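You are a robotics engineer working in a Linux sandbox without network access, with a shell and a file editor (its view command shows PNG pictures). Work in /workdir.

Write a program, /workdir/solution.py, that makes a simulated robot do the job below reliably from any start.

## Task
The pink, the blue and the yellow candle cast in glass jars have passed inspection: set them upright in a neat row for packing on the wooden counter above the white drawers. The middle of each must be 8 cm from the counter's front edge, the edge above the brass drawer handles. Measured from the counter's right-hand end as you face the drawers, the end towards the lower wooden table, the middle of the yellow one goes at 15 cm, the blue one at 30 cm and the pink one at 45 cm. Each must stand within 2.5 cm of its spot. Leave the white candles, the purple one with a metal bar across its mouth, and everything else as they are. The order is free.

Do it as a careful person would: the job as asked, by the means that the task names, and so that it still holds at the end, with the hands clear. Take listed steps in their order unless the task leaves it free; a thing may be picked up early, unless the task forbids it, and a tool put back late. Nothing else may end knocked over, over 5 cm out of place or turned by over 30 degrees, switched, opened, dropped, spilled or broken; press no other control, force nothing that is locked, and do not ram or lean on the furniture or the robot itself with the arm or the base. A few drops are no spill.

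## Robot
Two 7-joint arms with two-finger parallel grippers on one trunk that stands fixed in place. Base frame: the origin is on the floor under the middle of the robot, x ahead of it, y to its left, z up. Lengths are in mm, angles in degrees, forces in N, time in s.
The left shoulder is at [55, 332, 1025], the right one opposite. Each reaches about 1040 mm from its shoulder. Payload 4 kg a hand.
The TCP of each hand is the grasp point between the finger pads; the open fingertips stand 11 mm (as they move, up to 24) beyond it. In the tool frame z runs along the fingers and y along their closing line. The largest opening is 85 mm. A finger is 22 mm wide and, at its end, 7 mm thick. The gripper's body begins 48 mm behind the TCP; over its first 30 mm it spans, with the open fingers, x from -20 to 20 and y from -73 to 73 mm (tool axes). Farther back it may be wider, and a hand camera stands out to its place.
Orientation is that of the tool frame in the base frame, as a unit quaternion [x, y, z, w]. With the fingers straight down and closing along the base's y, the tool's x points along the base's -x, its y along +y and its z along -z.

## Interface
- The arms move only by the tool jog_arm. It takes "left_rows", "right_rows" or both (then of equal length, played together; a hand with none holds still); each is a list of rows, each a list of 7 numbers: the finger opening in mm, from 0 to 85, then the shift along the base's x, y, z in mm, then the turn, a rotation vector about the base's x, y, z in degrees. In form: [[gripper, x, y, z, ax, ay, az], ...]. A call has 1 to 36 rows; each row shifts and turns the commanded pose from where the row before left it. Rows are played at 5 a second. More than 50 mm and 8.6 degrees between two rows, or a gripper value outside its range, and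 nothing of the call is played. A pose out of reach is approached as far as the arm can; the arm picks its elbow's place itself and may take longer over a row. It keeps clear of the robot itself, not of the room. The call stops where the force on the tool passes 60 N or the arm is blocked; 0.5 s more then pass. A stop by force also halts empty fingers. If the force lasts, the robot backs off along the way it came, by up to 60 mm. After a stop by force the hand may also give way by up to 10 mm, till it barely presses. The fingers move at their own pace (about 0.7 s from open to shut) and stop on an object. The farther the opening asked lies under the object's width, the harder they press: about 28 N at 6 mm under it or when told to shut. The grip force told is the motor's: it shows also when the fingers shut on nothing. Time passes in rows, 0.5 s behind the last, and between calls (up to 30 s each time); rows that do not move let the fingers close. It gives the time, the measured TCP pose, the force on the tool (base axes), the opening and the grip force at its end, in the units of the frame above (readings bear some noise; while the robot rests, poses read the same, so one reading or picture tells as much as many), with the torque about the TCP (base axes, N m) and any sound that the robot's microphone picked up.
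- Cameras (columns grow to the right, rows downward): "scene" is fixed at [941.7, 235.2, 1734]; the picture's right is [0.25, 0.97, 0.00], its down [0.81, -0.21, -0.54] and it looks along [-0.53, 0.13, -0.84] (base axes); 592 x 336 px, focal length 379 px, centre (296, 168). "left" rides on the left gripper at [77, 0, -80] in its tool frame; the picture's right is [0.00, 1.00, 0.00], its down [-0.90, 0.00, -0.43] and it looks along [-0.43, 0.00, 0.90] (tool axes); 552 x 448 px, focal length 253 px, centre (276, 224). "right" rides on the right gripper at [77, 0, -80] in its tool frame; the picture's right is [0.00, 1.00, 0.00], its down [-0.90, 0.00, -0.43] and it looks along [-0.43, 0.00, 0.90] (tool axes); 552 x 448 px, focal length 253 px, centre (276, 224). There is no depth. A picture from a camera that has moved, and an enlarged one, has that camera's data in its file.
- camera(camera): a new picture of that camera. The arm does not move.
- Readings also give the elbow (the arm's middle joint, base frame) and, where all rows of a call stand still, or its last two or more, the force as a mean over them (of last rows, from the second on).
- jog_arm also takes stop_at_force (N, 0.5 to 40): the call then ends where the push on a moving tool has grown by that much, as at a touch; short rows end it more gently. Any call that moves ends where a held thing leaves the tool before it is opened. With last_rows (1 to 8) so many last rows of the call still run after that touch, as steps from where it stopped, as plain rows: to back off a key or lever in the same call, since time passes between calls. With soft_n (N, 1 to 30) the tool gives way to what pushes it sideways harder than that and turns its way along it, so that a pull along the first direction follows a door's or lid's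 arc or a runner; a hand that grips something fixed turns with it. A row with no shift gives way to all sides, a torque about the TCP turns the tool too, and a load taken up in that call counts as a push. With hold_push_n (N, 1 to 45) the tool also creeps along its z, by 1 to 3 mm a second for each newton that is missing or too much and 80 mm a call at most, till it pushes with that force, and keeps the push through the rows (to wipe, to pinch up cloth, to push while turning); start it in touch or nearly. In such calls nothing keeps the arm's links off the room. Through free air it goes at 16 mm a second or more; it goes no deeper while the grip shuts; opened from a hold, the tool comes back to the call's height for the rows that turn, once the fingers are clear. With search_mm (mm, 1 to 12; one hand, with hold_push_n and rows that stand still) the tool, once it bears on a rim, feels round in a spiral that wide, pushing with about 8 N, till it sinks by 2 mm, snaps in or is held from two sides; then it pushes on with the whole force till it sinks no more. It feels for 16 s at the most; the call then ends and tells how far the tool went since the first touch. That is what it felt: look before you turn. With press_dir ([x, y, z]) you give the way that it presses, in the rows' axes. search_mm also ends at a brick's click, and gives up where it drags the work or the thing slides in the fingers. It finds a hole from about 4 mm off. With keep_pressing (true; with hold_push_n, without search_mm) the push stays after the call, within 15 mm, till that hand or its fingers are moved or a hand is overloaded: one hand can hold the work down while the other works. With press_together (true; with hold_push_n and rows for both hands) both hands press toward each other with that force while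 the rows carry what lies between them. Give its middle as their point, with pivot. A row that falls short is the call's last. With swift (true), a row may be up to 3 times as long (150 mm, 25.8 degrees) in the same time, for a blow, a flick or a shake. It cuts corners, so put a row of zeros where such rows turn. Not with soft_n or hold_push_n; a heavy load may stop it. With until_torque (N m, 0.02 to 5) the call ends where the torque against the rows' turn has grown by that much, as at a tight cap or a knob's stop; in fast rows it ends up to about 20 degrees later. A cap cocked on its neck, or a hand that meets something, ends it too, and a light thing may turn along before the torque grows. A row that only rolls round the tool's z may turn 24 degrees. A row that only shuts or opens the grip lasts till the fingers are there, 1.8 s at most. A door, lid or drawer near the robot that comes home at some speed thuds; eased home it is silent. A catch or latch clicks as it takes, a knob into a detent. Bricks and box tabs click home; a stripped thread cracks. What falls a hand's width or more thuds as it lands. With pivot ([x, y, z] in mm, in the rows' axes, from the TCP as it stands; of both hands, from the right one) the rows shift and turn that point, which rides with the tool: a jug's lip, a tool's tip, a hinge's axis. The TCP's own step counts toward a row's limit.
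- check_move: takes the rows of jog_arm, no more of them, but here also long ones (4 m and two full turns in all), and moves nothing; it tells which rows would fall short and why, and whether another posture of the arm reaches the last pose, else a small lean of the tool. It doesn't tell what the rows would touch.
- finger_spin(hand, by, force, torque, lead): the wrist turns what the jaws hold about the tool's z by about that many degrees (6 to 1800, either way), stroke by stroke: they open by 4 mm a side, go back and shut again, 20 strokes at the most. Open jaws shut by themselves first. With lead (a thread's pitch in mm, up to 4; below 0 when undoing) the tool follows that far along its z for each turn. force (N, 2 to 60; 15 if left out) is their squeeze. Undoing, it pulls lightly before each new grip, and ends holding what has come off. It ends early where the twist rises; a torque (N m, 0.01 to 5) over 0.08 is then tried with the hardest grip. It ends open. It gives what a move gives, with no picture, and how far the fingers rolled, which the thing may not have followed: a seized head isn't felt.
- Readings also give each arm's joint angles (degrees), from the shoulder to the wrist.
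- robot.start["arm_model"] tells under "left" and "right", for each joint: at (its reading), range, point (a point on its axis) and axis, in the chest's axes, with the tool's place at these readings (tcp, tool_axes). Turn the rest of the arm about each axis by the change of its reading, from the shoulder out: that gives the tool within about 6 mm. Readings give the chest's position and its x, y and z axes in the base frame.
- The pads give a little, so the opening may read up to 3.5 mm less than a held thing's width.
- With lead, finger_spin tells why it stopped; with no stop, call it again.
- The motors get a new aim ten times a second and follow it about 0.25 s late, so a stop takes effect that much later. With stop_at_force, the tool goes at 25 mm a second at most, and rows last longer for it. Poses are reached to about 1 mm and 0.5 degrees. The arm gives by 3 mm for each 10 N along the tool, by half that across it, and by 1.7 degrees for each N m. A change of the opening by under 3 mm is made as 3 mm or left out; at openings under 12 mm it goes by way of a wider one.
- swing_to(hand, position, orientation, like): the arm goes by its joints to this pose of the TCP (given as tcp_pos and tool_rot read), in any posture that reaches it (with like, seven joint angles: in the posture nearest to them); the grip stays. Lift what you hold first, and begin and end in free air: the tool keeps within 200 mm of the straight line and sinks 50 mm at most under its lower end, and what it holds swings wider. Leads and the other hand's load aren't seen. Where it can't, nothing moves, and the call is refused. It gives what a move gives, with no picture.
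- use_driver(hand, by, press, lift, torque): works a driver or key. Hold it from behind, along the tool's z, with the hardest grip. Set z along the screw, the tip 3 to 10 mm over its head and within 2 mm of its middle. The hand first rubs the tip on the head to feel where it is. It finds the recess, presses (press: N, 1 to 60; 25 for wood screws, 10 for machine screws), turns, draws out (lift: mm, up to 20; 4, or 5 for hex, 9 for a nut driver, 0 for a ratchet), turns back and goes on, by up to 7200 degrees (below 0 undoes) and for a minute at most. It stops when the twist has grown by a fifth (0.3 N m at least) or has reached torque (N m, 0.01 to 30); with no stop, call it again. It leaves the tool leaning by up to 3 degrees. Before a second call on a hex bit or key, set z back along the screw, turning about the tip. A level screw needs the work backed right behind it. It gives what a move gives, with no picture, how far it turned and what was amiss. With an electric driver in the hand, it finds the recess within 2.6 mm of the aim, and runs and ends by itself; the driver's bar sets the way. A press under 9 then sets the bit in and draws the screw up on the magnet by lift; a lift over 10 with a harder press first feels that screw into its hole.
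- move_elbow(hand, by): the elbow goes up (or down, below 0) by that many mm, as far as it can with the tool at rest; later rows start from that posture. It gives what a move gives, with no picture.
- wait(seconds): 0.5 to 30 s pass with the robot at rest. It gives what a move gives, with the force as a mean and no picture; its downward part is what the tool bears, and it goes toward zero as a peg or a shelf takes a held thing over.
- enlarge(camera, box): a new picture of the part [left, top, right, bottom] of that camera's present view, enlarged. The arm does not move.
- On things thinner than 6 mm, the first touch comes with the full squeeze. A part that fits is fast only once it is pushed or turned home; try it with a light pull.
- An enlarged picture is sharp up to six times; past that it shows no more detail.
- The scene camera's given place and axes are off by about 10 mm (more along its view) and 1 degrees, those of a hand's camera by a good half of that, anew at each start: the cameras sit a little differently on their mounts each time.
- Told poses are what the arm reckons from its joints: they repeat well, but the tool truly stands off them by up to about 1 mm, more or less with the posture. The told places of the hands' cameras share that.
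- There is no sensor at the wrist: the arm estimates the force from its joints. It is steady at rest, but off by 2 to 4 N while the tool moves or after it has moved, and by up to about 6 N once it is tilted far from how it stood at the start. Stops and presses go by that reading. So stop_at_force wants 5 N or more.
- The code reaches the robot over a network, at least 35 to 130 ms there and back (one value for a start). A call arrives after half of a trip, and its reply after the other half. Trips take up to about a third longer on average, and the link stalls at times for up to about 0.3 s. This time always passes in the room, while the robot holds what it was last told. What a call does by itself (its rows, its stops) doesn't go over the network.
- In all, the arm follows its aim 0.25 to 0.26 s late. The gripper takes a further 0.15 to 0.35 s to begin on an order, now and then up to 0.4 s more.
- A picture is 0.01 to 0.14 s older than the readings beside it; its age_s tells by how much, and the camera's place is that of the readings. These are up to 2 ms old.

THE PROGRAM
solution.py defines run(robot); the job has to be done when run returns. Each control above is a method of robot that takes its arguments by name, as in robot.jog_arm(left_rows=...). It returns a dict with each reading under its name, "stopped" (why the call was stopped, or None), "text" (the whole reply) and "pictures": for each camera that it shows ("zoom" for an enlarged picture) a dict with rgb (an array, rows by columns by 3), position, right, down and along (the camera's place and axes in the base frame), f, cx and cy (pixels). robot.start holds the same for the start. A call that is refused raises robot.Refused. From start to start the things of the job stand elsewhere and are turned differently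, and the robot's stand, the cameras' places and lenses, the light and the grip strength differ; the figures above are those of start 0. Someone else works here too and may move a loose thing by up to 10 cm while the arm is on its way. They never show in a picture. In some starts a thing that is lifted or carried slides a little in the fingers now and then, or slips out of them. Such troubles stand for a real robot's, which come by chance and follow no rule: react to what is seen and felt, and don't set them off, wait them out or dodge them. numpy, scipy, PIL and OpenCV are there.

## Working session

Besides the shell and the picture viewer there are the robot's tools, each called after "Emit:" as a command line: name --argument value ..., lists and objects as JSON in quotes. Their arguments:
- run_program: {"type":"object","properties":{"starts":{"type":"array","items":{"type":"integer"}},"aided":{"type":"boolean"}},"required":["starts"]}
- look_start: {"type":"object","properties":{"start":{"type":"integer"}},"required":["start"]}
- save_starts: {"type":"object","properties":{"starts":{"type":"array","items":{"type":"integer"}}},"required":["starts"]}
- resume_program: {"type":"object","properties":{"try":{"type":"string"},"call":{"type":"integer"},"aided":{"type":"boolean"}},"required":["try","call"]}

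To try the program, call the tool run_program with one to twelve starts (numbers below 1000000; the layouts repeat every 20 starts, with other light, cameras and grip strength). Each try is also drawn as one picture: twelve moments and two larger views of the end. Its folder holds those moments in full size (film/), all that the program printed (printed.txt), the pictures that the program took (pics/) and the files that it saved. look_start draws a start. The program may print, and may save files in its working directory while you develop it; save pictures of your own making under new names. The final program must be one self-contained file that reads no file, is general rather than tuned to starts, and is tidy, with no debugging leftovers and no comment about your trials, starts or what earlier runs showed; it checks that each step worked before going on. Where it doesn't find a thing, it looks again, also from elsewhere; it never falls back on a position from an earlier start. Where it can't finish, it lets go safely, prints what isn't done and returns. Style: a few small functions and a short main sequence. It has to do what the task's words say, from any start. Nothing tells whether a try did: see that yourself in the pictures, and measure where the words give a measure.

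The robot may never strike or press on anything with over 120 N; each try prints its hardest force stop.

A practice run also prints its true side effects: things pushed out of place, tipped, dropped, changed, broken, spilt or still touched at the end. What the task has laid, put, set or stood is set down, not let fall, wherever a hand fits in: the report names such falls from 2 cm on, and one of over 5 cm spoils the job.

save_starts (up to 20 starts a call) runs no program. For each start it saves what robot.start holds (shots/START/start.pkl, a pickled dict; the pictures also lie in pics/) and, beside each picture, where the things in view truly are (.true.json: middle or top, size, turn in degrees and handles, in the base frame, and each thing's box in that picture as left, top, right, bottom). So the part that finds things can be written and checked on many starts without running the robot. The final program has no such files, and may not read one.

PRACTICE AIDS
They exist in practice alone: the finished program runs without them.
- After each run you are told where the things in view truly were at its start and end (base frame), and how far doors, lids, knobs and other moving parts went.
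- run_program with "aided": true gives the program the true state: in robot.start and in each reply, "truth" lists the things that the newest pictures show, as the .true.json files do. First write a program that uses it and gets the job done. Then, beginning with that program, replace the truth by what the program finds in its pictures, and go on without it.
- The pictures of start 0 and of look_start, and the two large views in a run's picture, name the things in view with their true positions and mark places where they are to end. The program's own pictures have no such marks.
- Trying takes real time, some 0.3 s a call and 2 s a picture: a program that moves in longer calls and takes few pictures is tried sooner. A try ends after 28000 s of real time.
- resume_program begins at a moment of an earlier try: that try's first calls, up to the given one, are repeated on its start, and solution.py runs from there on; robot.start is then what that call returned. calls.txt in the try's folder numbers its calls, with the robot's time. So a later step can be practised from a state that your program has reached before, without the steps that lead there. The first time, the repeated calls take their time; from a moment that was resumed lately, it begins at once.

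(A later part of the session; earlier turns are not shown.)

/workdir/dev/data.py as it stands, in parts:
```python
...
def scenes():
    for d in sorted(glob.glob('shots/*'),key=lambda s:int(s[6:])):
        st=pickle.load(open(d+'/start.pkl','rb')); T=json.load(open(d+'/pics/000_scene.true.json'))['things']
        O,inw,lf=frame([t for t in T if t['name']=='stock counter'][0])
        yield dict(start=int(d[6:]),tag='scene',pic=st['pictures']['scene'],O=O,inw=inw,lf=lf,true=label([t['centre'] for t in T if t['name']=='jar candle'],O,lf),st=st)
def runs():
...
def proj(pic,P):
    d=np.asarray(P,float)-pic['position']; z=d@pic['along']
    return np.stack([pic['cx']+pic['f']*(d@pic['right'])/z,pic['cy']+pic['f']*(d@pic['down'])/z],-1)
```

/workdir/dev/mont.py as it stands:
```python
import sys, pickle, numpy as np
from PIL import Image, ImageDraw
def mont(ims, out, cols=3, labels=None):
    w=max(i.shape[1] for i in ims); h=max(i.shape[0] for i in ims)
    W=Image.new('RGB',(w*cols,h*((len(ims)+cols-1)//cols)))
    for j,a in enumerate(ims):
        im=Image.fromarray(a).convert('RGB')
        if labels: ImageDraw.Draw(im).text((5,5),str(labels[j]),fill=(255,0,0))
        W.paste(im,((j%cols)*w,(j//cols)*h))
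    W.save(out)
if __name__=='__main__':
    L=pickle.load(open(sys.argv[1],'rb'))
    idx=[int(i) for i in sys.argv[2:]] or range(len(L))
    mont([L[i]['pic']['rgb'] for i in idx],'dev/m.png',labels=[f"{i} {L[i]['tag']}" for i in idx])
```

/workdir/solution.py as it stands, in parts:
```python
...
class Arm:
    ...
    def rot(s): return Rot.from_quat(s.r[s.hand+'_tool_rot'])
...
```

View /workdir/dev/m.png

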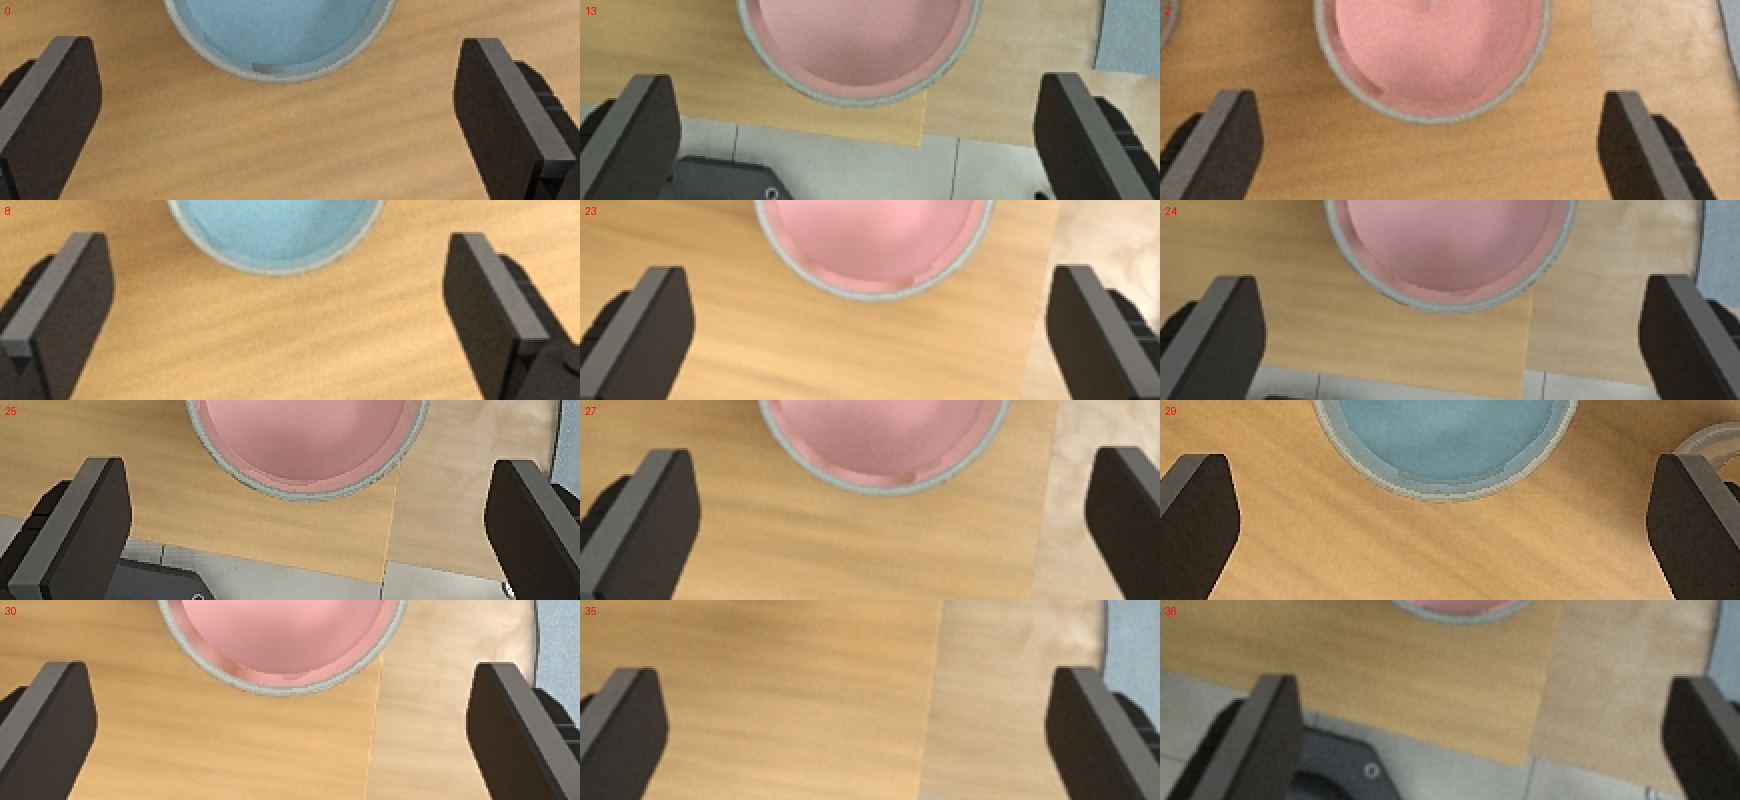

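View /workdir/dev/m2.png

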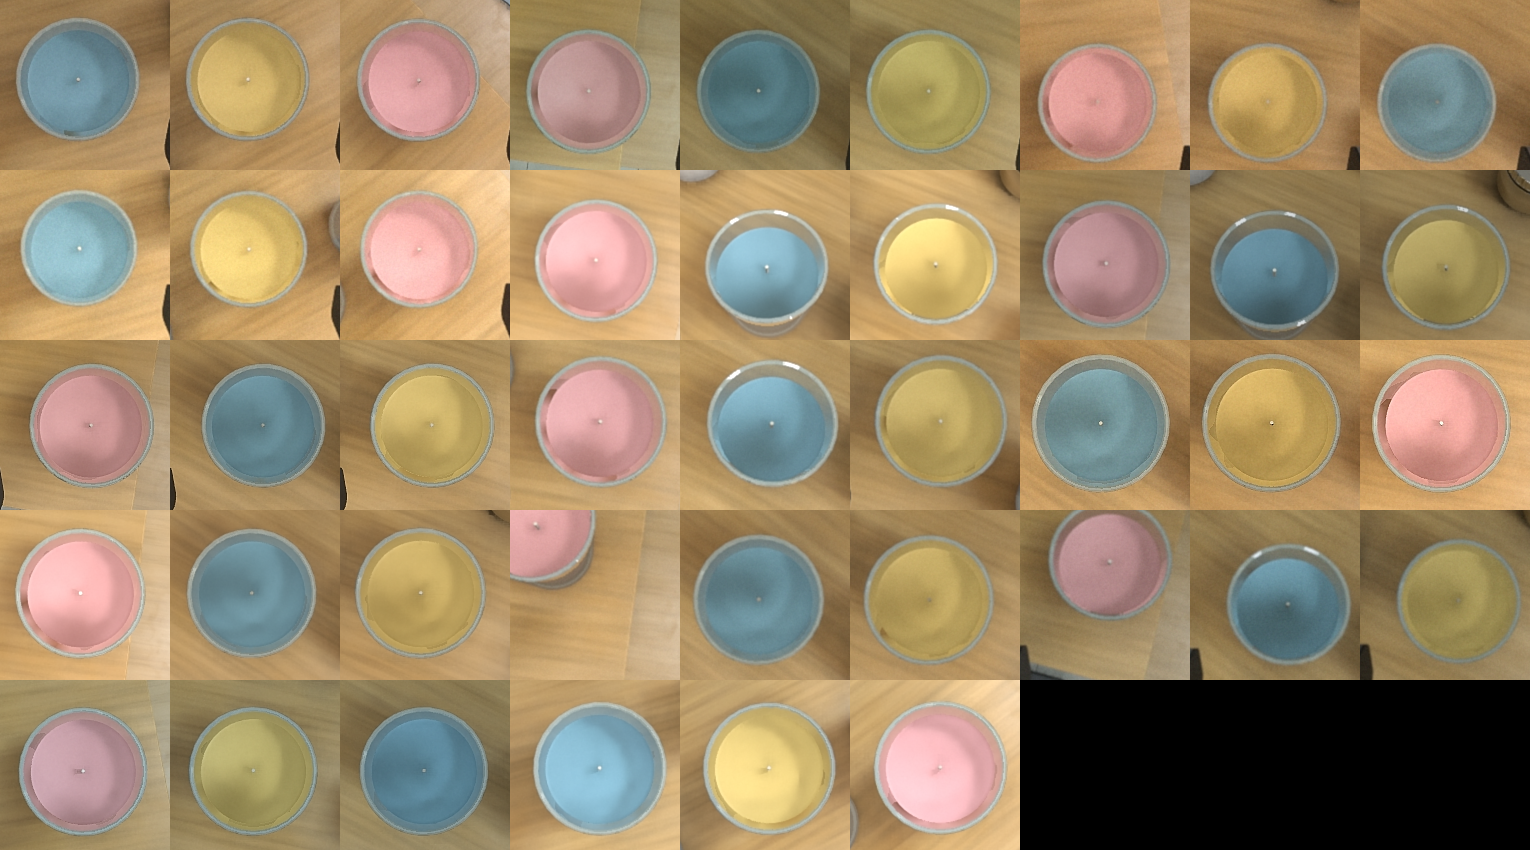

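```bash
cd /workdir; python3 - <<'EOF'
import sys; sys.path.insert(0,'/workdir/dev')
from data import *
np.set_printoptions(precision=2,suppress=True,linewidth=160)
def col(pic,P,r):
    a=np.linspace(0,6.28,24); Q=np.concatenate([P+np.stack([k*r*np.cos(a),k*r*np.sin(a),0*a],1) for k in (.4,.7,1)])
    uv=proj(pic,Q).round().astype(int); h,w=pic['rgb'].shape[:2]
    ok=(uv[:,0]>=0)&(uv[:,0]<w)&(uv[:,1]>=0)&(uv[:,1]<h)
    if ok.mean()<.8: return None
    c=pic['rgb'][uv[ok,1],uv[ok,0]].astype(float)
    if np.percentile(c.max(1),20)<70: return None
    return np.median(c,0)
def feat(c): return np.array([np.log(c[0]/c[1]),np.log(c[1]/c[2]),np.log(c[1])])
S={}
def add(kind,e):
    P=lambda u,v,h: e['O']+u*e['inw']+v*e['lf']+[0,0,h]
    w=col(e['pic'],P(80,300,0),50)
    if w is None: return
    S.setdefault((kind,'wood abs'),[]).append(feat(w))
    for k,p in e['true'].items():
        c=col(e['pic'],p+[0,0,26],15)
        if c is not None: S.setdefault((kind,k),[]).append(feat(c)-feat(w))
    c=col(e['pic'],e['true']['blue']+320*e['inw']+60*e['lf']+[0,0,26],10)
    if c is not None: S.setdefault((kind,'cream'),[]).append(feat(c)-feat(w))
    if e['tag']=='over':
        for n,q in [('table',P(120,-330,-143)),('cloth',P(150,-250,-143))]:
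            c=col(e['pic'],q+(n=='table')*200*e['inw'],20)
            if c is not None: S.setdefault((kind,n),[]).append(feat(c)-feat(w))
for e in scenes(): add('scene',e)
for L in runs():
    for e in L[2:]: add('hand',e)
for k,v in sorted(S.items()):
    v=np.array(v); print(k,len(v),'min',v.min(0),'p10',np.percentile(v,10,0),'med',np.median(v,0),'p90',np.percentile(v,90,0),'max',v.max(0))
EOF
```

```text
('hand', 'blue') 37 min [-0.51 -0.56 -0.22] p10 [-0.51 -0.55 -0.14] med [-0.49 -0.47  0.01] p90 [-0.47 -0.43  0.09] max [-0.46 -0.41  0.14]
('hand', 'cloth') 14 min [-0.32 -0.52  0.09] p10 [-0.32 -0.51  0.1 ] med [-0.31 -0.49  0.15] p90 [-0.31 -0.48  0.18] max [-0.3  -0.47  0.18]
('hand', 'pink') 31 min [-0.03 -0.49  0.07] p10 [ 0.02 -0.47  0.09] med [ 0.06 -0.45  0.18] p90 [ 0.08 -0.42  0.25] max [ 0.08 -0.36  0.32]
('hand', 'table') 3 min [-0.06 -0.16  0.01] p10 [-0.06 -0.16  0.02] med [-0.06 -0.16  0.08] p90 [-0.05 -0.16  0.1 ] max [-0.05 -0.16  0.1 ]
('hand', 'wood abs') 51 min [0.11 0.3  4.8 ] p10 [0.13 0.35 4.88] med [0.2  0.43 5.04] p90 [0.25 0.49 5.16] max [0.29 0.52 5.27]
('hand', 'yellow') 46 min [-0.22 -0.41 -0.21] p10 [-0.1   0.04  0.15] med [-0.08  0.06  0.21] p90 [-0.06  0.12  0.36] max [-0.05  0.18  0.4 ]
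('scene', 'blue') 60 min [-0.51 -0.56 -0.21] p10 [-0.5  -0.55 -0.05] med [-0.48 -0.53  0.04] p90 [-0.41 -0.48  0.09] max [-0.31 -0.4   0.18]
('scene', 'cream') 50 min [-0.22 -0.43 -0.32] p10 [-0.21 -0.36  0.1 ] med [-0.19 -0.34  0.25] p90 [-0.18 -0.32  0.31] max [-0.16 -0.3   0.38]
('scene', 'pink') 60 min [-0.06 -0.47 -0.11] p10 [ 0.04 -0.47  0.02] med [ 0.08 -0.45  0.09] p90 [ 0.09 -0.43  0.13] max [ 0.1  -0.32  0.24]
('scene', 'wood abs') 60 min [0.07 0.35 4.86] p10 [0.19 0.44 4.97] med [0.21 0.47 5.07] p90 [0.25 0.5  5.17] max [0.29 0.54 5.47]
('scene', 'yellow') 60 min [-0.22 -0.07  0.01] p10 [-0.13  0.01  0.16] med [-0.09  0.04  0.23] p90 [-0.07  0.06  0.27] max [-0.07  0.08  0.39]
```

```bash
cd /workdir; cat > dev/vis.py <<'EOF'
import cv2
import numpy as np
from scipy.optimize import least_squares
from scipy.spatial.transform import Rotation

COUNTER_Z, SLAB = 895.0, 20.0
JAR_RADIUS, JAR_HEIGHT, RIM_RADIUS, WAX_DEPTH = 40.0, 88.0, 38.0, 20.0
WAX_TINTS = {"yellow": (-0.09, 0.06, 0.08), "blue": (-0.48, -0.50, 0.20), "pink": (0.06, -0.45, 0.16)}
GREY_TINT = (-0.22, -0.45)
UP = np.array([0.0, 0.0, 1.0])

def unit(degrees):
    a = np.radians(degrees)
    return np.stack([np.cos(a), np.sin(a), 0 * a], -1)

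def project(pic, points):
    rays = np.asarray(points) - pic["position"]
    depth = np.maximum(rays @ pic["along"], 1e-3)
    return pic["cx"] + pic["f"] * (rays @ pic["right"]) / depth, pic["cy"] + pic["f"] * (rays @ pic["down"]) / depth

def sample(pic, image, points):
    cols, rows = (np.float32(np.clip(a - 0.5, -9, 9999)) for a in project(pic, points))
    return cv2.remap(np.float32(image), cols, rows, cv2.INTER_LINEAR, borderValue=(np.nan,) * 4)

def tint(pic):
    rgb = np.log(cv2.GaussianBlur(np.float32(pic["rgb"]), (0, 0), 0.6) + 3)
    ratios = rgb[..., :2] - rgb[..., 1:]
    wooden = (ratios[..., 0] > 0.03) & (ratios[..., 1] > 0.22) & (rgb[..., 1] > 4.2)
    if not wooden.any():
        return ratios - 1
    return ratios - np.median(ratios[wooden & (ratios[..., 1] >= np.median(ratios[wooden][:, 1]) - 0.03)], 0)

def find_edge(pic, origin, headings, span, window, step):
    wood = tint(pic)[..., 1] > -0.2
    along, across = np.arange(*span, 5.0), np.arange(*window, step)
    best = (0, None, None)
    for heading in headings:
        strip = sample(pic, wood, origin + along[:, None, None] * unit(heading + 90) + across[:, None] * unit(heading))
        rise = np.nansum(strip[:, 4:] - strip[:, :-4], 0) * 5.0
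        rise = np.convolve(rise, [0.15, 0.2, 0.3, 0.2, 0.15], "same")
        i = rise.argmax()
        if rise[i] > best[0]:
            best = (rise[i], origin + across[i + 2] * unit(heading), heading)
    return best

def fingertips(bright):
    """column of each finger's innermost point and row of its top"""
    out = []
    img = cv2.GaussianBlur(cv2.resize(np.float32(bright), None, fx=4, fy=4, interpolation=cv2.INTER_CUBIC), (0, 0), 2)
    win = img[4*225:4*345]
    level = 0.5 * (np.percentile(win, 60) + 0.45*np.percentile(win, 60))
    n, labels = cv2.connectedComponents(np.uint8(win < level))
    mid = img.shape[1] // 2
    for side, cols in ((-1, slice(mid - 4*170, mid - 4*50)), (1, slice(mid + 4*50, mid + 4*170))):
        low = labels[-1, cols]
        rows, c = np.nonzero(labels[:, cols] == np.bincount(low[low > 0]).argmax())
        c = c + cols.start
        out += [(c.max() + 1 if side < 0 else c.min()) / 4, rows.min() / 4 + 225]
    return np.array(out)

def ring_score(pic, grid, step):
    t = tint(pic)
    colourful = np.minimum(np.linalg.norm(t - GREY_TINT, axis=-1), 0.45)
    top = np.nan_to_num(sample(pic, colourful, grid), nan=0.3)
    r = np.hypot(*np.mgrid[-32:33, -32:33]) * step
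    band = lambda at: (b := np.exp(-((r - at) / 1.5) ** 2)) / b.sum()
    ring = cv2.filter2D(top, -1, (band(RIM_RADIUS + 4) + band(RIM_RADIUS - 4)) / 2 - band(RIM_RADIUS))
    disc = (r < 30) / (r < 30).sum()
    out = {}
    for name, (*wax, spread) in WAX_TINTS.items():
        alike = np.linalg.norm(cv2.blur(t, (3, 3)) - wax, axis=-1) < spread
        share = cv2.filter2D(np.nan_to_num(sample(pic, alike, grid - WAX_DEPTH * UP)), -1, disc)
        out[name] = (ring, share)
    return out

def fit_rim(pic, centre):
    colourful = np.linalg.norm(tint(pic) - GREY_TINT, axis=-1)
    spokes = unit(np.arange(0, 360, 4.0))
    for reach in (6, 3, 3):
        radii = RIM_RADIUS + np.arange(-reach - 3, reach + 3.01, 0.25)
        polar = cv2.GaussianBlur(sample(pic, colourful, centre + radii[:, None] * spokes[:, None]), (7, 1), 0)
        dip = np.nan_to_num(np.minimum(polar[:, :-24], polar[:, 24:]) + (polar[:, :-24] + polar[:, 24:]) / 2 - 2 * polar[:, 12:-12])
        seen, found = dip.max(1) > 0.08, radii[12:-12][dip.argmax(1)]
        if seen.sum() < 20:
            return None
        miss = lambda p: (spokes[:, :2] @ p[:2] + p[2] - found)[seen]
        x, y, radius = fit = least_squares(miss, [0, 0, RIM_RADIUS], loss="cauchy", f_scale=0.7).x
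        centre = pic["position"] + (centre + [x, y, 0] - pic["position"]) * RIM_RADIUS / radius
    return centre, (np.abs(miss(fit)) < 1).sum() / len(spokes)
EOF
cat > dev/t1.py <<'EOF'
import sys,time; sys.path.insert(0,'/workdir/dev')
from data import *
from vis import *
np.set_printoptions(precision=1,suppress=True,linewidth=170)
res=[]
for e in scenes():
    pic=e['pic']
    l1,p,h=find_edge(pic,COUNTER_Z*UP,np.arange(-90,90,1.5),(-450,450),(250,950),5.0)
    l2,q,h2=find_edge(pic,p-SLAB*UP,h+90+np.arange(-4,4.1,1.),(-450,0),(-700,0),5.0)
    az=np.degrees(np.arctan2(e['inw'][1],e['inw'][0]))
    res.append([e['start'],l1,l2,h-az,h2-90-az,(q-e['O'])@e['inw'],(q-e['O'])@e['lf']])
res=np.array(res); print(res.min(0),res.max(0),res.mean(0),res.std(0),sep='\n'); print(res[(res[:,2]<120)|(abs(res[:,6])>30)|(abs(res[:,5])>30)])
for L in runs():
    F=[fingertips(np.max([e['pic']['rgb'][...,0] for e in L[1:k]],0)) for k in (2,3,5,9)]
    print(L[0]['start'],*F)
EOF
time python3 dev/t1.py
```

```text
[  0.  443.3  28.1  -1.5  -4.5 -42.4 -24.8]
[139.  574.5 382.5   1.5   4.   34.3 282.4]
[ 82.8 519.4 160.5  -0.2  -0.9  -1.9  47.2]
[ 52.8  26.4 115.1   0.7   2.2  12.6  84.4]
[[  1.  543.4  78.   -1.5  -3.5  -3.6   4.4]
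 [  2.  540.9  62.    0.    4.   15.2 265.6]
 [  3.  506.5  83.2  -0.   -4.  -42.4  -9.4]
 [  6.  515.5  52.5  -0.   -4.   -3.  125.3]
 [  7.  511.9  60.4   0.    4.   19.9 220.2]
 [  8.  530.2  93.8  -0.   -2.  -21.1  14.9]
 [ 12.  535.3  80.5   0.   -1.  -20.    5. ]
 [ 14.  531.4  70.1   0.   -3.    3.2  15.3]
 [ 15.  512.1  52.8  -0.   -3.   -3.9 120.2]
 [ 16.  453.7 298.8   0.    1.   34.3  -5. ]
 [ 19.  528.3  99.8  -0.   -1.    4.9   0. ]
 [100.  519.  109.3  -0.   -2.   -6.4   4.9]
 [103.  519.4  41.8  -0.   -4.   -8.1 195.1]
 [105.  443.3  42.2  -1.5  -4.5   8.6   5.6]
 [106.  525.8  58.4   0.    1.    1.9 130. ]
 [107.  506.9  58.6   0.   -3.   12.9 155.2]
 [108.  530.4  72.5  -0.    4.   13.3 225. ]
 [109.  517.2 118.4   1.5  -1.5 -22.9   9.1]
 [112.  546.8  56.5   0.   -2.  -19.8  10.2]
 [113.  478.9  63.8   0.    3.   11.6 260. ]
 [115.  534.9  47.    0.   -4.  -11.2 130.4]
 [122.  540.8  57.9  -1.5   0.5  -4.8 282.4]
 [123.  517.   66.8   0.   -2.    2.   10.1]
 [124.  513.3  54.1  -1.5  -1.5  -7.1   9.4]
 [126.  532.   44.9   0.    4.   11.6 145.2]
 [127.  508.8  28.1   0.   -1.   -5.4 265. ]
 [129.  552.3 105.5   0.   -2.    0.6  20.2]
 [130.  537.9  56.7   0.    2.   -4.9 145.1]
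 [131.  524.6  57.3   0.   -3.  -25.2   0.4]
 [133.  555.4  63.5  -1.5  -3.5  -1.4  10.7]
 [135.  518.6  71.1  -0.   -4.  -20.2   0.7]
 [138.  531.8 113.3   0.   -2.    2.   10.1]]
0 [180.8 263.2 356.8 264. ] [181.  263.  356.5 264. ] [181.  263.  356.5 264. ] [181.  263.  356.5 264. ]
13 [226.  275.8 356.5 280.8] [180.8 281.5 356.5 280.8] [180.8 281.8 356.5 281.2] [180.8 282.  356.5 281.2]
2 [190.2 228.5 348.5 261. ] [190.5 258.2 348.5 290.5] [182.2 288.8 348.5 290.2] [182.  289.8 348.2 290.2]
8 [187.5 261.2 351.2 261.2] [187.5 261.2 351.2 261.5] [187.5 261.  351.  261.5] [187.8 261.  351.  261.2]
23 [187.8 278.  362.  276.8] [188.  277.8 362.8 277.5] [187.8 278.  362.8 277.5] [187.8 278.  362.8 277.2]
24 [183.  282.8 369.  281.8] [183.2 282.8 369.2 281.5] [183.2 282.5 369.  282. ] [183.2 282.5 369.  282. ]
25 [196.  273.5 371.8 274.2] [196.  273.2 372.  274.2] [196.  273.2 372.  274.5] [196.  273.2 372.  274.8]
27 [190.8 269.2 380.5 267.8] [190.8 269.  382.2 268. ] [190.8 269.2 382.2 268.2] [190.8 269.2 382.2 268. ]
29 [170.5 271.8 372.8 271.8] [170.5 271.8 373.  272. ] [170.5 271.8 373.  272. ] [170.5 271.8 373.  272. ]
30 [179.  275.5 363.  275.8] [179.  275.2 363.  276.2] [179.  275.2 363.  276.2] [179.  275.2 363.  276.2]
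35 [174.5 279.  362.2 277.5] [174.8 278.8 362.5 277.2] [174.8 278.8 362.2 278. ] [174.8 278.5 362.2 278. ]
36 [202.  282.  379.8 282.2] [202.  282.  379.5 282.2] [202.2 281.8 380.5 282.5] [202.5 281.8 380.5 282.8]
42 [191.2 225.  365.5 257.8] [190.  260.5 366.5 282.8] [183.5 283.5 366.5 282.8] [183.2 283.8 366.5 282.5]
48 [185.8 280.  377.5 281.2] [185.2 280.  377.8 281.5] [185.2 280.  378.  281.5] [185.5 280.  378.  281.5]
real	0m16.963s
user	0m15.523s
sys	0m1.041s
```

```bash
cd /workdir; cat >> dev/vis.py <<'EOF'

def mount_error(pic, tcp, rot, width, seen, TOP=(11,11), IN=(-8.5,9.5)):
    tips = [[x, side * (width / 2 + dy), z] for side in (-1, 1) for (x, z), dy in ((IN, 0), (TOP, 4))]
    def miss(p):
        cols, rows = project(corrected(pic, p), tcp + rot.apply(tips))
        return [cols[0], rows[1], cols[2], rows[3]] - seen
    return least_squares(miss, np.zeros(4)).x

def corrected(pic, p):
    axes = np.array([pic["right"], pic["down"], pic["along"]])
    right, down = Rotation.from_rotvec(np.radians(p[3]) * axes[2]).apply(axes[:2])
    return {**pic, "position": pic["position"] + p[:3] @ axes, "right": right, "down": down}
EOF
cat > dev/t2.py <<'EOF'
import sys,time; sys.path.insert(0,'/workdir/dev')
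from data import *
from vis import *
np.set_printoptions(precision=1,suppress=True,linewidth=170)
E={}; M=[]
for L in runs():
    seen=fingertips(np.max([e['pic']['rgb'][...,0] for e in L[1:5]],0))
    e=L[4]; m=mount_error(e['pic'],e['pos'],Rotation.from_quat(e['quat']),e['width'],seen); M.append(m)
    line=[]
    for e in L[1:]:
        pic=corrected(e['pic'],m); R=Rotation.from_quat(e['quat']); y=R.apply([0,1,0]); f=np.cross(UP,y)
        if e['tag']=='end':
            az=e['az0']
            l2,q,h2=find_edge(pic,e['O']-SLAB*UP,az+90+np.arange(-2,2.1,.25),(-450,0),(-150,150),1.0)
            E.setdefault('end',[]).append([l2,(q-e['O'])@e['lf'],(h2-90-az)*10]); continue
        if e['tag']=='over':
            az=e['az0']
            l2,q,h2=find_edge(pic,e['O'],az+np.arange(-2,2.1,.25),(0,600),(-70,70),1.0)
            E.setdefault('front',[]).append([l2,(q-e['O'])@e['inw'],(h2-az)*10])
        for k,p in e['true'].items():
            if e['tag']!='over' and np.linalg.norm(p-e['jar'])>100: continue
            r=fit_rim(pic,p+[0,0,44]+np.random.randn(3)*[2,2,1])
            if r is None: print('none',e['start'],e['tag'],k); continue
            d=r[0]-p-[0,0,44]
            E.setdefault(e['tag'],[]).append([d@y,d@f,d[2],r[1]*100])
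            if e['tag']=='near': line.append(np.array(E['near'][-1]))
    print(L[0]['start'],m,*line)
print('mount',np.mean(M,0),np.std(M,0))
for k,v in E.items(): v=np.array(v); print(k,len(v),'mean',v.mean(0),'sd',v.std(0),'min',v.min(0),'max',v.max(0))
EOF
time python3 dev/t2.py
```

```text
0 [ 4.   2.7 -4.8 -0.3] [ -0.9   2.   -0.5 100. ] [ -1.    1.8   0.9 100. ] [ -0.7   1.5  -0.3 100. ]
13 [ 4.  -5.6 -5.3  0.1] [ -0.5   2.1   1.6 100. ] [ -0.6   2.3   0.7 100. ] [ -0.7   2.3   2.5 100. ]
2 [  4.7 -12.4 -11.7  -0.5] [ -0.3   1.    0.8 100. ] [ -0.5   1.2   2.2 100. ] [-0.8  1.1 -0.3 98.9]
8 [  3.6   2.9 -22.2  -0.2] [ -1.1   1.9   0.1 100. ] [ -1.    1.5   3.4 100. ] [ -0.6   1.4   1.7 100. ]
23 [ 0.2 -5.1 -5.7  0.1] [  0.7   2.    1.  100. ] [  0.7   1.2   1.4 100. ] [  0.5   1.3   2.4 100. ]
24 [-0.3 -5.6  1.8  0.1] [  0.    1.   -0.4 100. ] [ -0.6   0.9  -0.9 100. ] [ -0.    0.9  -0.2 100. ]
25 [-3.6 -1.9 -5.4 -0.4] [  0.8   2.2   1.9 100. ] [  1.2   2.3   1.3 100. ] [  0.9   2.1   3.  100. ]
27 [-4.   2.1  4.3  0.3] [ -0.4   1.4   0.6 100. ] [  0.1   1.2   1.9 100. ] [ -0.6   1.5   1.6 100. ]
29 [ 2.9  1.  11.   0. ] [  0.3   1.5   1.4 100. ] [  0.5   1.2   2.9 100. ] [  0.9   1.3   1.7 100. ]
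30 [ 2.4 -1.4  0.3 -0.2] [ -0.5   3.1   2.5 100. ] [ -0.2   3.4   2.  100. ] [ -0.3   3.3   4.1 100. ]
35 [ 3.5 -3.5  2.5  0.1] [  0.1   1.2   1.2 100. ] [ -0.9   1.8   0.7 100. ] [ -0.7   1.6   2.2 100. ]
36 [-7.3 -4.8 -3.5 -0.2] [  4.  -15.2   0.1 100. ] [  0.9   1.3  -0.  100. ] [  0.9   1.4   1.7 100. ]
42 [ 1.3 -5.4  0.   0.3] [ -0.3   2.3   1.6 100. ] [ -0.    2.5   3.  100. ] [  0.2   2.6   1.1 100. ]
48 [-2.9 -2.7  5.6 -0.4] [ -0.1   2.    0.4 100. ] [ -0.3   1.9   2.4 100. ] [ -0.    2.1   0.9 100. ]
mount [ 0.6 -2.8 -2.4 -0.1] [3.6 4.  7.8 0.2]
end 14 mean [366.5  -0.9   0.7] sd [3.3 2.2 1.1] min [361.1  -4.   -0. ] max [371.9   2.    2.5]
front 14 mean [382.3   4.6   3.2] sd [20.   2.3  1.7] min [343.   0.   0.] max [406.9   8.    7.5]
over 42 mean [-1.3  0.6  3.7 88. ] sd [ 2.6  2.9  4.6 18.7] min [-10.7 -14.   -4.3  26.7] max [  2.6   6.1  22.5 100. ]
hover 42 mean [-0.1  1.8  1.7 99.9] sd [1.2 1.  2.  0.3] min [-2.  -0.  -1.6 97.8] max [  2.    4.4   5.6 100. ]
near 42 mean [ -0.    1.4   1.3 100. ] sd [0.9 2.7 1.2 0.2] min [ -1.1 -15.2  -0.9  98.9] max [  4.    3.4   4.1 100. ]
real	0m8.008s
user	0m7.437s
sys	0m0.371s
```

```bash
cd /workdir; sed -i 's/TOP=(11,11), IN=(-8.5,9.5)/TOP=(12.5,12), IN=(-8.5,10.5)/' dev/vis.py; python3 dev/t2.py | tail -6; cat > dev/t3.py <<'EOF'
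import sys,time; sys.path.insert(0,'/workdir/dev')
from data import *
from vis import *
np.set_printoptions(precision=2,suppress=True,linewidth=170)
E={}
for L in runs():
    seen=fingertips(np.max([e['pic']['rgb'][...,0] for e in L[1:5]],0))
    e=L[4]; m=mount_error(e['pic'],e['pos'],Rotation.from_quat(e['quat']),e['width'],seen)
    for e in L[1:]:
        pic=corrected(e['pic'],m)
        u,v=np.mgrid[-40:640:1.5,-40:680:1.5]
        grid=e['O']+u[...,None]*e['inw']+v[...,None]*e['lf']+[0,0,88]
        S=ring_score(pic,grid,1.5)
        for k,(ring,share) in S.items():
            sc=np.maximum(ring,0)*share*10
            near=np.linalg.norm(grid[...,:2]-e['true'][k][:2],axis=-1)<25
            i=np.unravel_index((sc*near).argmax(),sc.shape); j=np.unravel_index((sc*(np.linalg.norm(grid[...,:2]-e['true'][k][:2],axis=-1)>45)).argmax(),sc.shape)
            main=e['tag']=='over' or (e['tag']!='end' and np.linalg.norm(e['true'][k]-e['jar'])<100)
            E.setdefault((e['tag'] if main else 'side',k),[]).append([sc[i],ring[i],share[i],np.linalg.norm(grid[i][:2]-e['true'][k][:2]),sc[j],ring[j],share[j]])
            if main and sc[i]<.5 or sc[j]>.25: print(e['start'],e['tag'],k,np.array(E[(e['tag'] if main else 'side',k)][-1]),u[j],v[j])
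for k,v in sorted(E.items()): v=np.array(v); print(k,len(v),'min',v.min(0),'med',np.median(v,0),'max',v.max(0))
EOF
time python3 dev/t3.py
```

```text
mount [ 0.6 -4.5 -1.5 -0.1] [3.6 4.  7.8 0.2]
end 14 mean [365.4  -1.6   0.7] sd [4.6 2.  1.1] min [358.8  -5.   -0. ] max [374.3   1.    2.5]
front 14 mean [384.3   5.6   2.7] sd [19.5  2.2  1.5] min [339.5   2.    0. ] max [403.3   9.    5. ]
over 41 mean [-1.1  3.3  1.  89.8] sd [ 2.1  5.   8.7 15.7] min [ -4.8  -0.5 -49.8  42.2] max [  2.6  33.   11.6 100. ]
hover 42 mean [-0.1  3.5  1.  99.9] sd [1.2 1.  1.9 0.3] min [-2.   1.8 -2.4 97.8] max [  2.    6.2   4.8 100. ]
near 42 mean [ -0.    3.1   0.6 100. ] sd [0.9 2.7 1.1 0.2] min [ -1.1 -13.6  -1.3  98.9] max [  4.    5.1   3.3 100. ]
13 over pink [0.42 0.05 0.92 6.73 0.03 0.01 0.32] 99.5 77.0
25 over pink [0.36 0.05 0.7  6.52 0.03 0.02 0.12] 495.5 132.5
36 over pink [0.02 0.02 0.13 5.7  0.02 0.01 0.23] 128.0 35.0
('hover', 'blue') 14 min [1.65 0.16 1.   2.12 0.02 0.01 0.21] med [1.83 0.18 1.   3.91 0.02 0.01 0.31] max [1.97 0.2  1.   7.11 0.02 0.01 0.36]
('hover', 'pink') 14 min [1.66 0.17 1.   2.5  0.01 0.   0.06] med [1.91 0.19 1.   3.58 0.02 0.01 0.28] max [2.12 0.21 1.   5.59 0.04 0.03 0.44]
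('hover', 'yellow') 14 min [1.34 0.19 0.69 2.06 0.01 0.   0.11] med [1.93 0.19 0.99 3.64 0.02 0.01 0.3 ] max [2.24 0.23 1.   5.39 0.02 0.01 0.38]
('near', 'blue') 14 min [1.6  0.16 1.   2.12 0.02 0.01 0.22] med [1.78 0.18 1.   3.57 0.02 0.01 0.31] max [1.92 0.19 1.   5.   0.04 0.01 0.4 ]
('near', 'pink') 14 min [1.95 0.2  1.   2.38 0.02 0.01 0.15] med [2.14 0.21 1.   3.59 0.03 0.01 0.29] max [ 2.31  0.23  1.   13.89  0.05  0.02  0.36]
('near', 'yellow') 14 min [2.1  0.21 0.88 2.55 0.02 0.   0.16] med [2.26 0.23 1.   3.54 0.02 0.01 0.31] max [2.42 0.26 1.   5.39 0.03 0.01 0.43]
('over', 'blue') 14 min [1.25 0.13 0.98 1.5  0.15 0.02 0.69] med [1.38 0.14 0.99 4.14 0.17 0.02 0.92] max [ 1.7   0.17  1.   10.4   0.19  0.02  0.93]
('over', 'pink') 14 min [0.02 0.02 0.13 2.69 0.02 0.   0.11] med [1.01 0.1  0.99 5.59 0.02 0.01 0.22] max [1.42 0.14 1.   8.86 0.05 0.02 0.43]
('over', 'yellow') 14 min [1.21 0.13 0.91 2.06 0.   0.   0.08] med [1.48 0.16 0.94 4.68 0.01 0.01 0.28] max [1.76 0.18 0.99 8.73 0.03 0.01 0.41]
('side', 'blue') 70 min [ 0.   -0.    0.    2.06  0.   -0.    0.  ] med [ 0.01  0.01  0.12 11.17  0.04  0.01  0.25] max [  1.78   0.18   1.   516.09   0.19   0.03   1.  ]
('side', 'pink') 70 min [0.   0.   0.   2.38 0.   0.   0.  ] med [0.09 0.04 0.2  6.61 0.02 0.01 0.13] max [  2.03   0.21   1.   289.98   0.08   0.08   0.35]
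('side', 'yellow') 70 min [0.   0.01 0.   1.62 0.   0.   0.  ] med [0.66 0.12 0.55 4.56 0.04 0.01 0.29] max [ 2.04  0.23  0.96 24.74  0.22  0.05  0.5 ]
real	0m28.992s
user	0m29.025s
sys	0m0.550s
```

```bash
cd /workdir; sed -i 's/TOP=(12.5,12), IN=(-8.5,10.5)/TOP=(9.5,10), IN=(-8.5,9.5)/' dev/vis.py; python3 dev/t2.py | tail -6; head -c 900 runs/005_start35/calls.txt; python3 - <<'EOF'
import sys; sys.path.insert(0,'/workdir/dev')
from data import *
from vis import sample
from mont import mont
from scipy.spatial.transform import Rotation as R
ims=[]
for e in scenes():
    if e['start'] not in (11,9,0): continue
    st=e['st']; rot=R.from_quat(st['right_tool_rot']); p=np.array(st['right_tcp_pos'])
    z,x=np.mgrid[-240:40:.5,-130:130:.5]
    pts=np.stack([x,0*x,z],-1) if e['start'] else np.stack([0*x,x,z],-1)
    g=p+rot.apply(pts.reshape(-1,3)).reshape(pts.shape)
    im=(np.nan_to_num(sample(e['pic'],e['pic']['rgb'],g))/255)**.6*255
    im=im.astype(np.uint8).copy()
    for k in range(-240,41,40): cv2.line(im,(0,2*(k+240)),(520,2*(k+240)),(0,255,0),1); cv2.putText(im,str(k),(0,2*(k+240)),0,.4,(255,0,0))
    for k in range(-120,121,40): cv2.line(im,(2*(k+130),0),(2*(k+130),560),(0,255,0),1); cv2.putText(im,str(k),(2*(k+130),550),0,.4,(255,0,0))
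    ims.append(im)
mont(ims,'dev/m.png',3)
EOF
```

```text
mount [ 0.6 -1.  -2.4 -0.1] [3.6 4.  7.8 0.2]
end 14 mean [367.6  -0.4   0.7] sd [3.3 2.2 1.1] min [362.  -4.  -0.] max [372.3   3.    2.5]
front 14 mean [385.5   3.    3.4] sd [18.8  2.4  2.2] min [340.6  -1.    0. ] max [406.    8.    7.5]
over 42 mean [-1.3 -0.1  2.1 88.4] sd [ 2.5  5.1  9.3 18.3] min [-10.3  -4.1 -50.3  27.8] max [  2.6  30.3  21.8 100. ]
hover 42 mean [-0.1 -0.   1.5 99.9] sd [1.2 1.  2.  0.3] min [-2.  -1.8 -1.7 97.8] max [  2.    2.6   5.3 100. ]
near 41 mean [ -0.1  -0.    1.2 100. ] sd [0.6 0.6 1.2 0.2] min [-1.1 -1.  -1.7 98.9] max [  1.2   1.5   4.  100. ]
1 1.6 s jog_arm
2 2.4 s jog_arm
3 7.9 s jog_arm
4 8.0 s camera
5 10.4 s jog_arm
6 10.4 s camera
7 13.2 s jog_arm
8 13.2 s camera
9 14.9 s jog_arm
10 15.0 s camera
11 16.7 s jog_arm
12 19.3 s jog_arm
13 19.3 s camera
14 20.5 s jog_arm
15 20.5 s camera
16 21.6 s jog_arm
17 23.1 s jog_arm
18 23.2 s camera
19 24.2 s jog_arm
20 24.2 s camera
21 25.2 s jog_arm
22 26.0 s jog_arm
23 26.7 s jog_arm
24 27.5 s jog_arm
25 28.3 s jog_arm
26 29.0 s jog_arm
27 29.9 s jog_arm
28 30.7 s jog_arm
29 31.4 s jog_arm
30 32.2 s jog_arm
```

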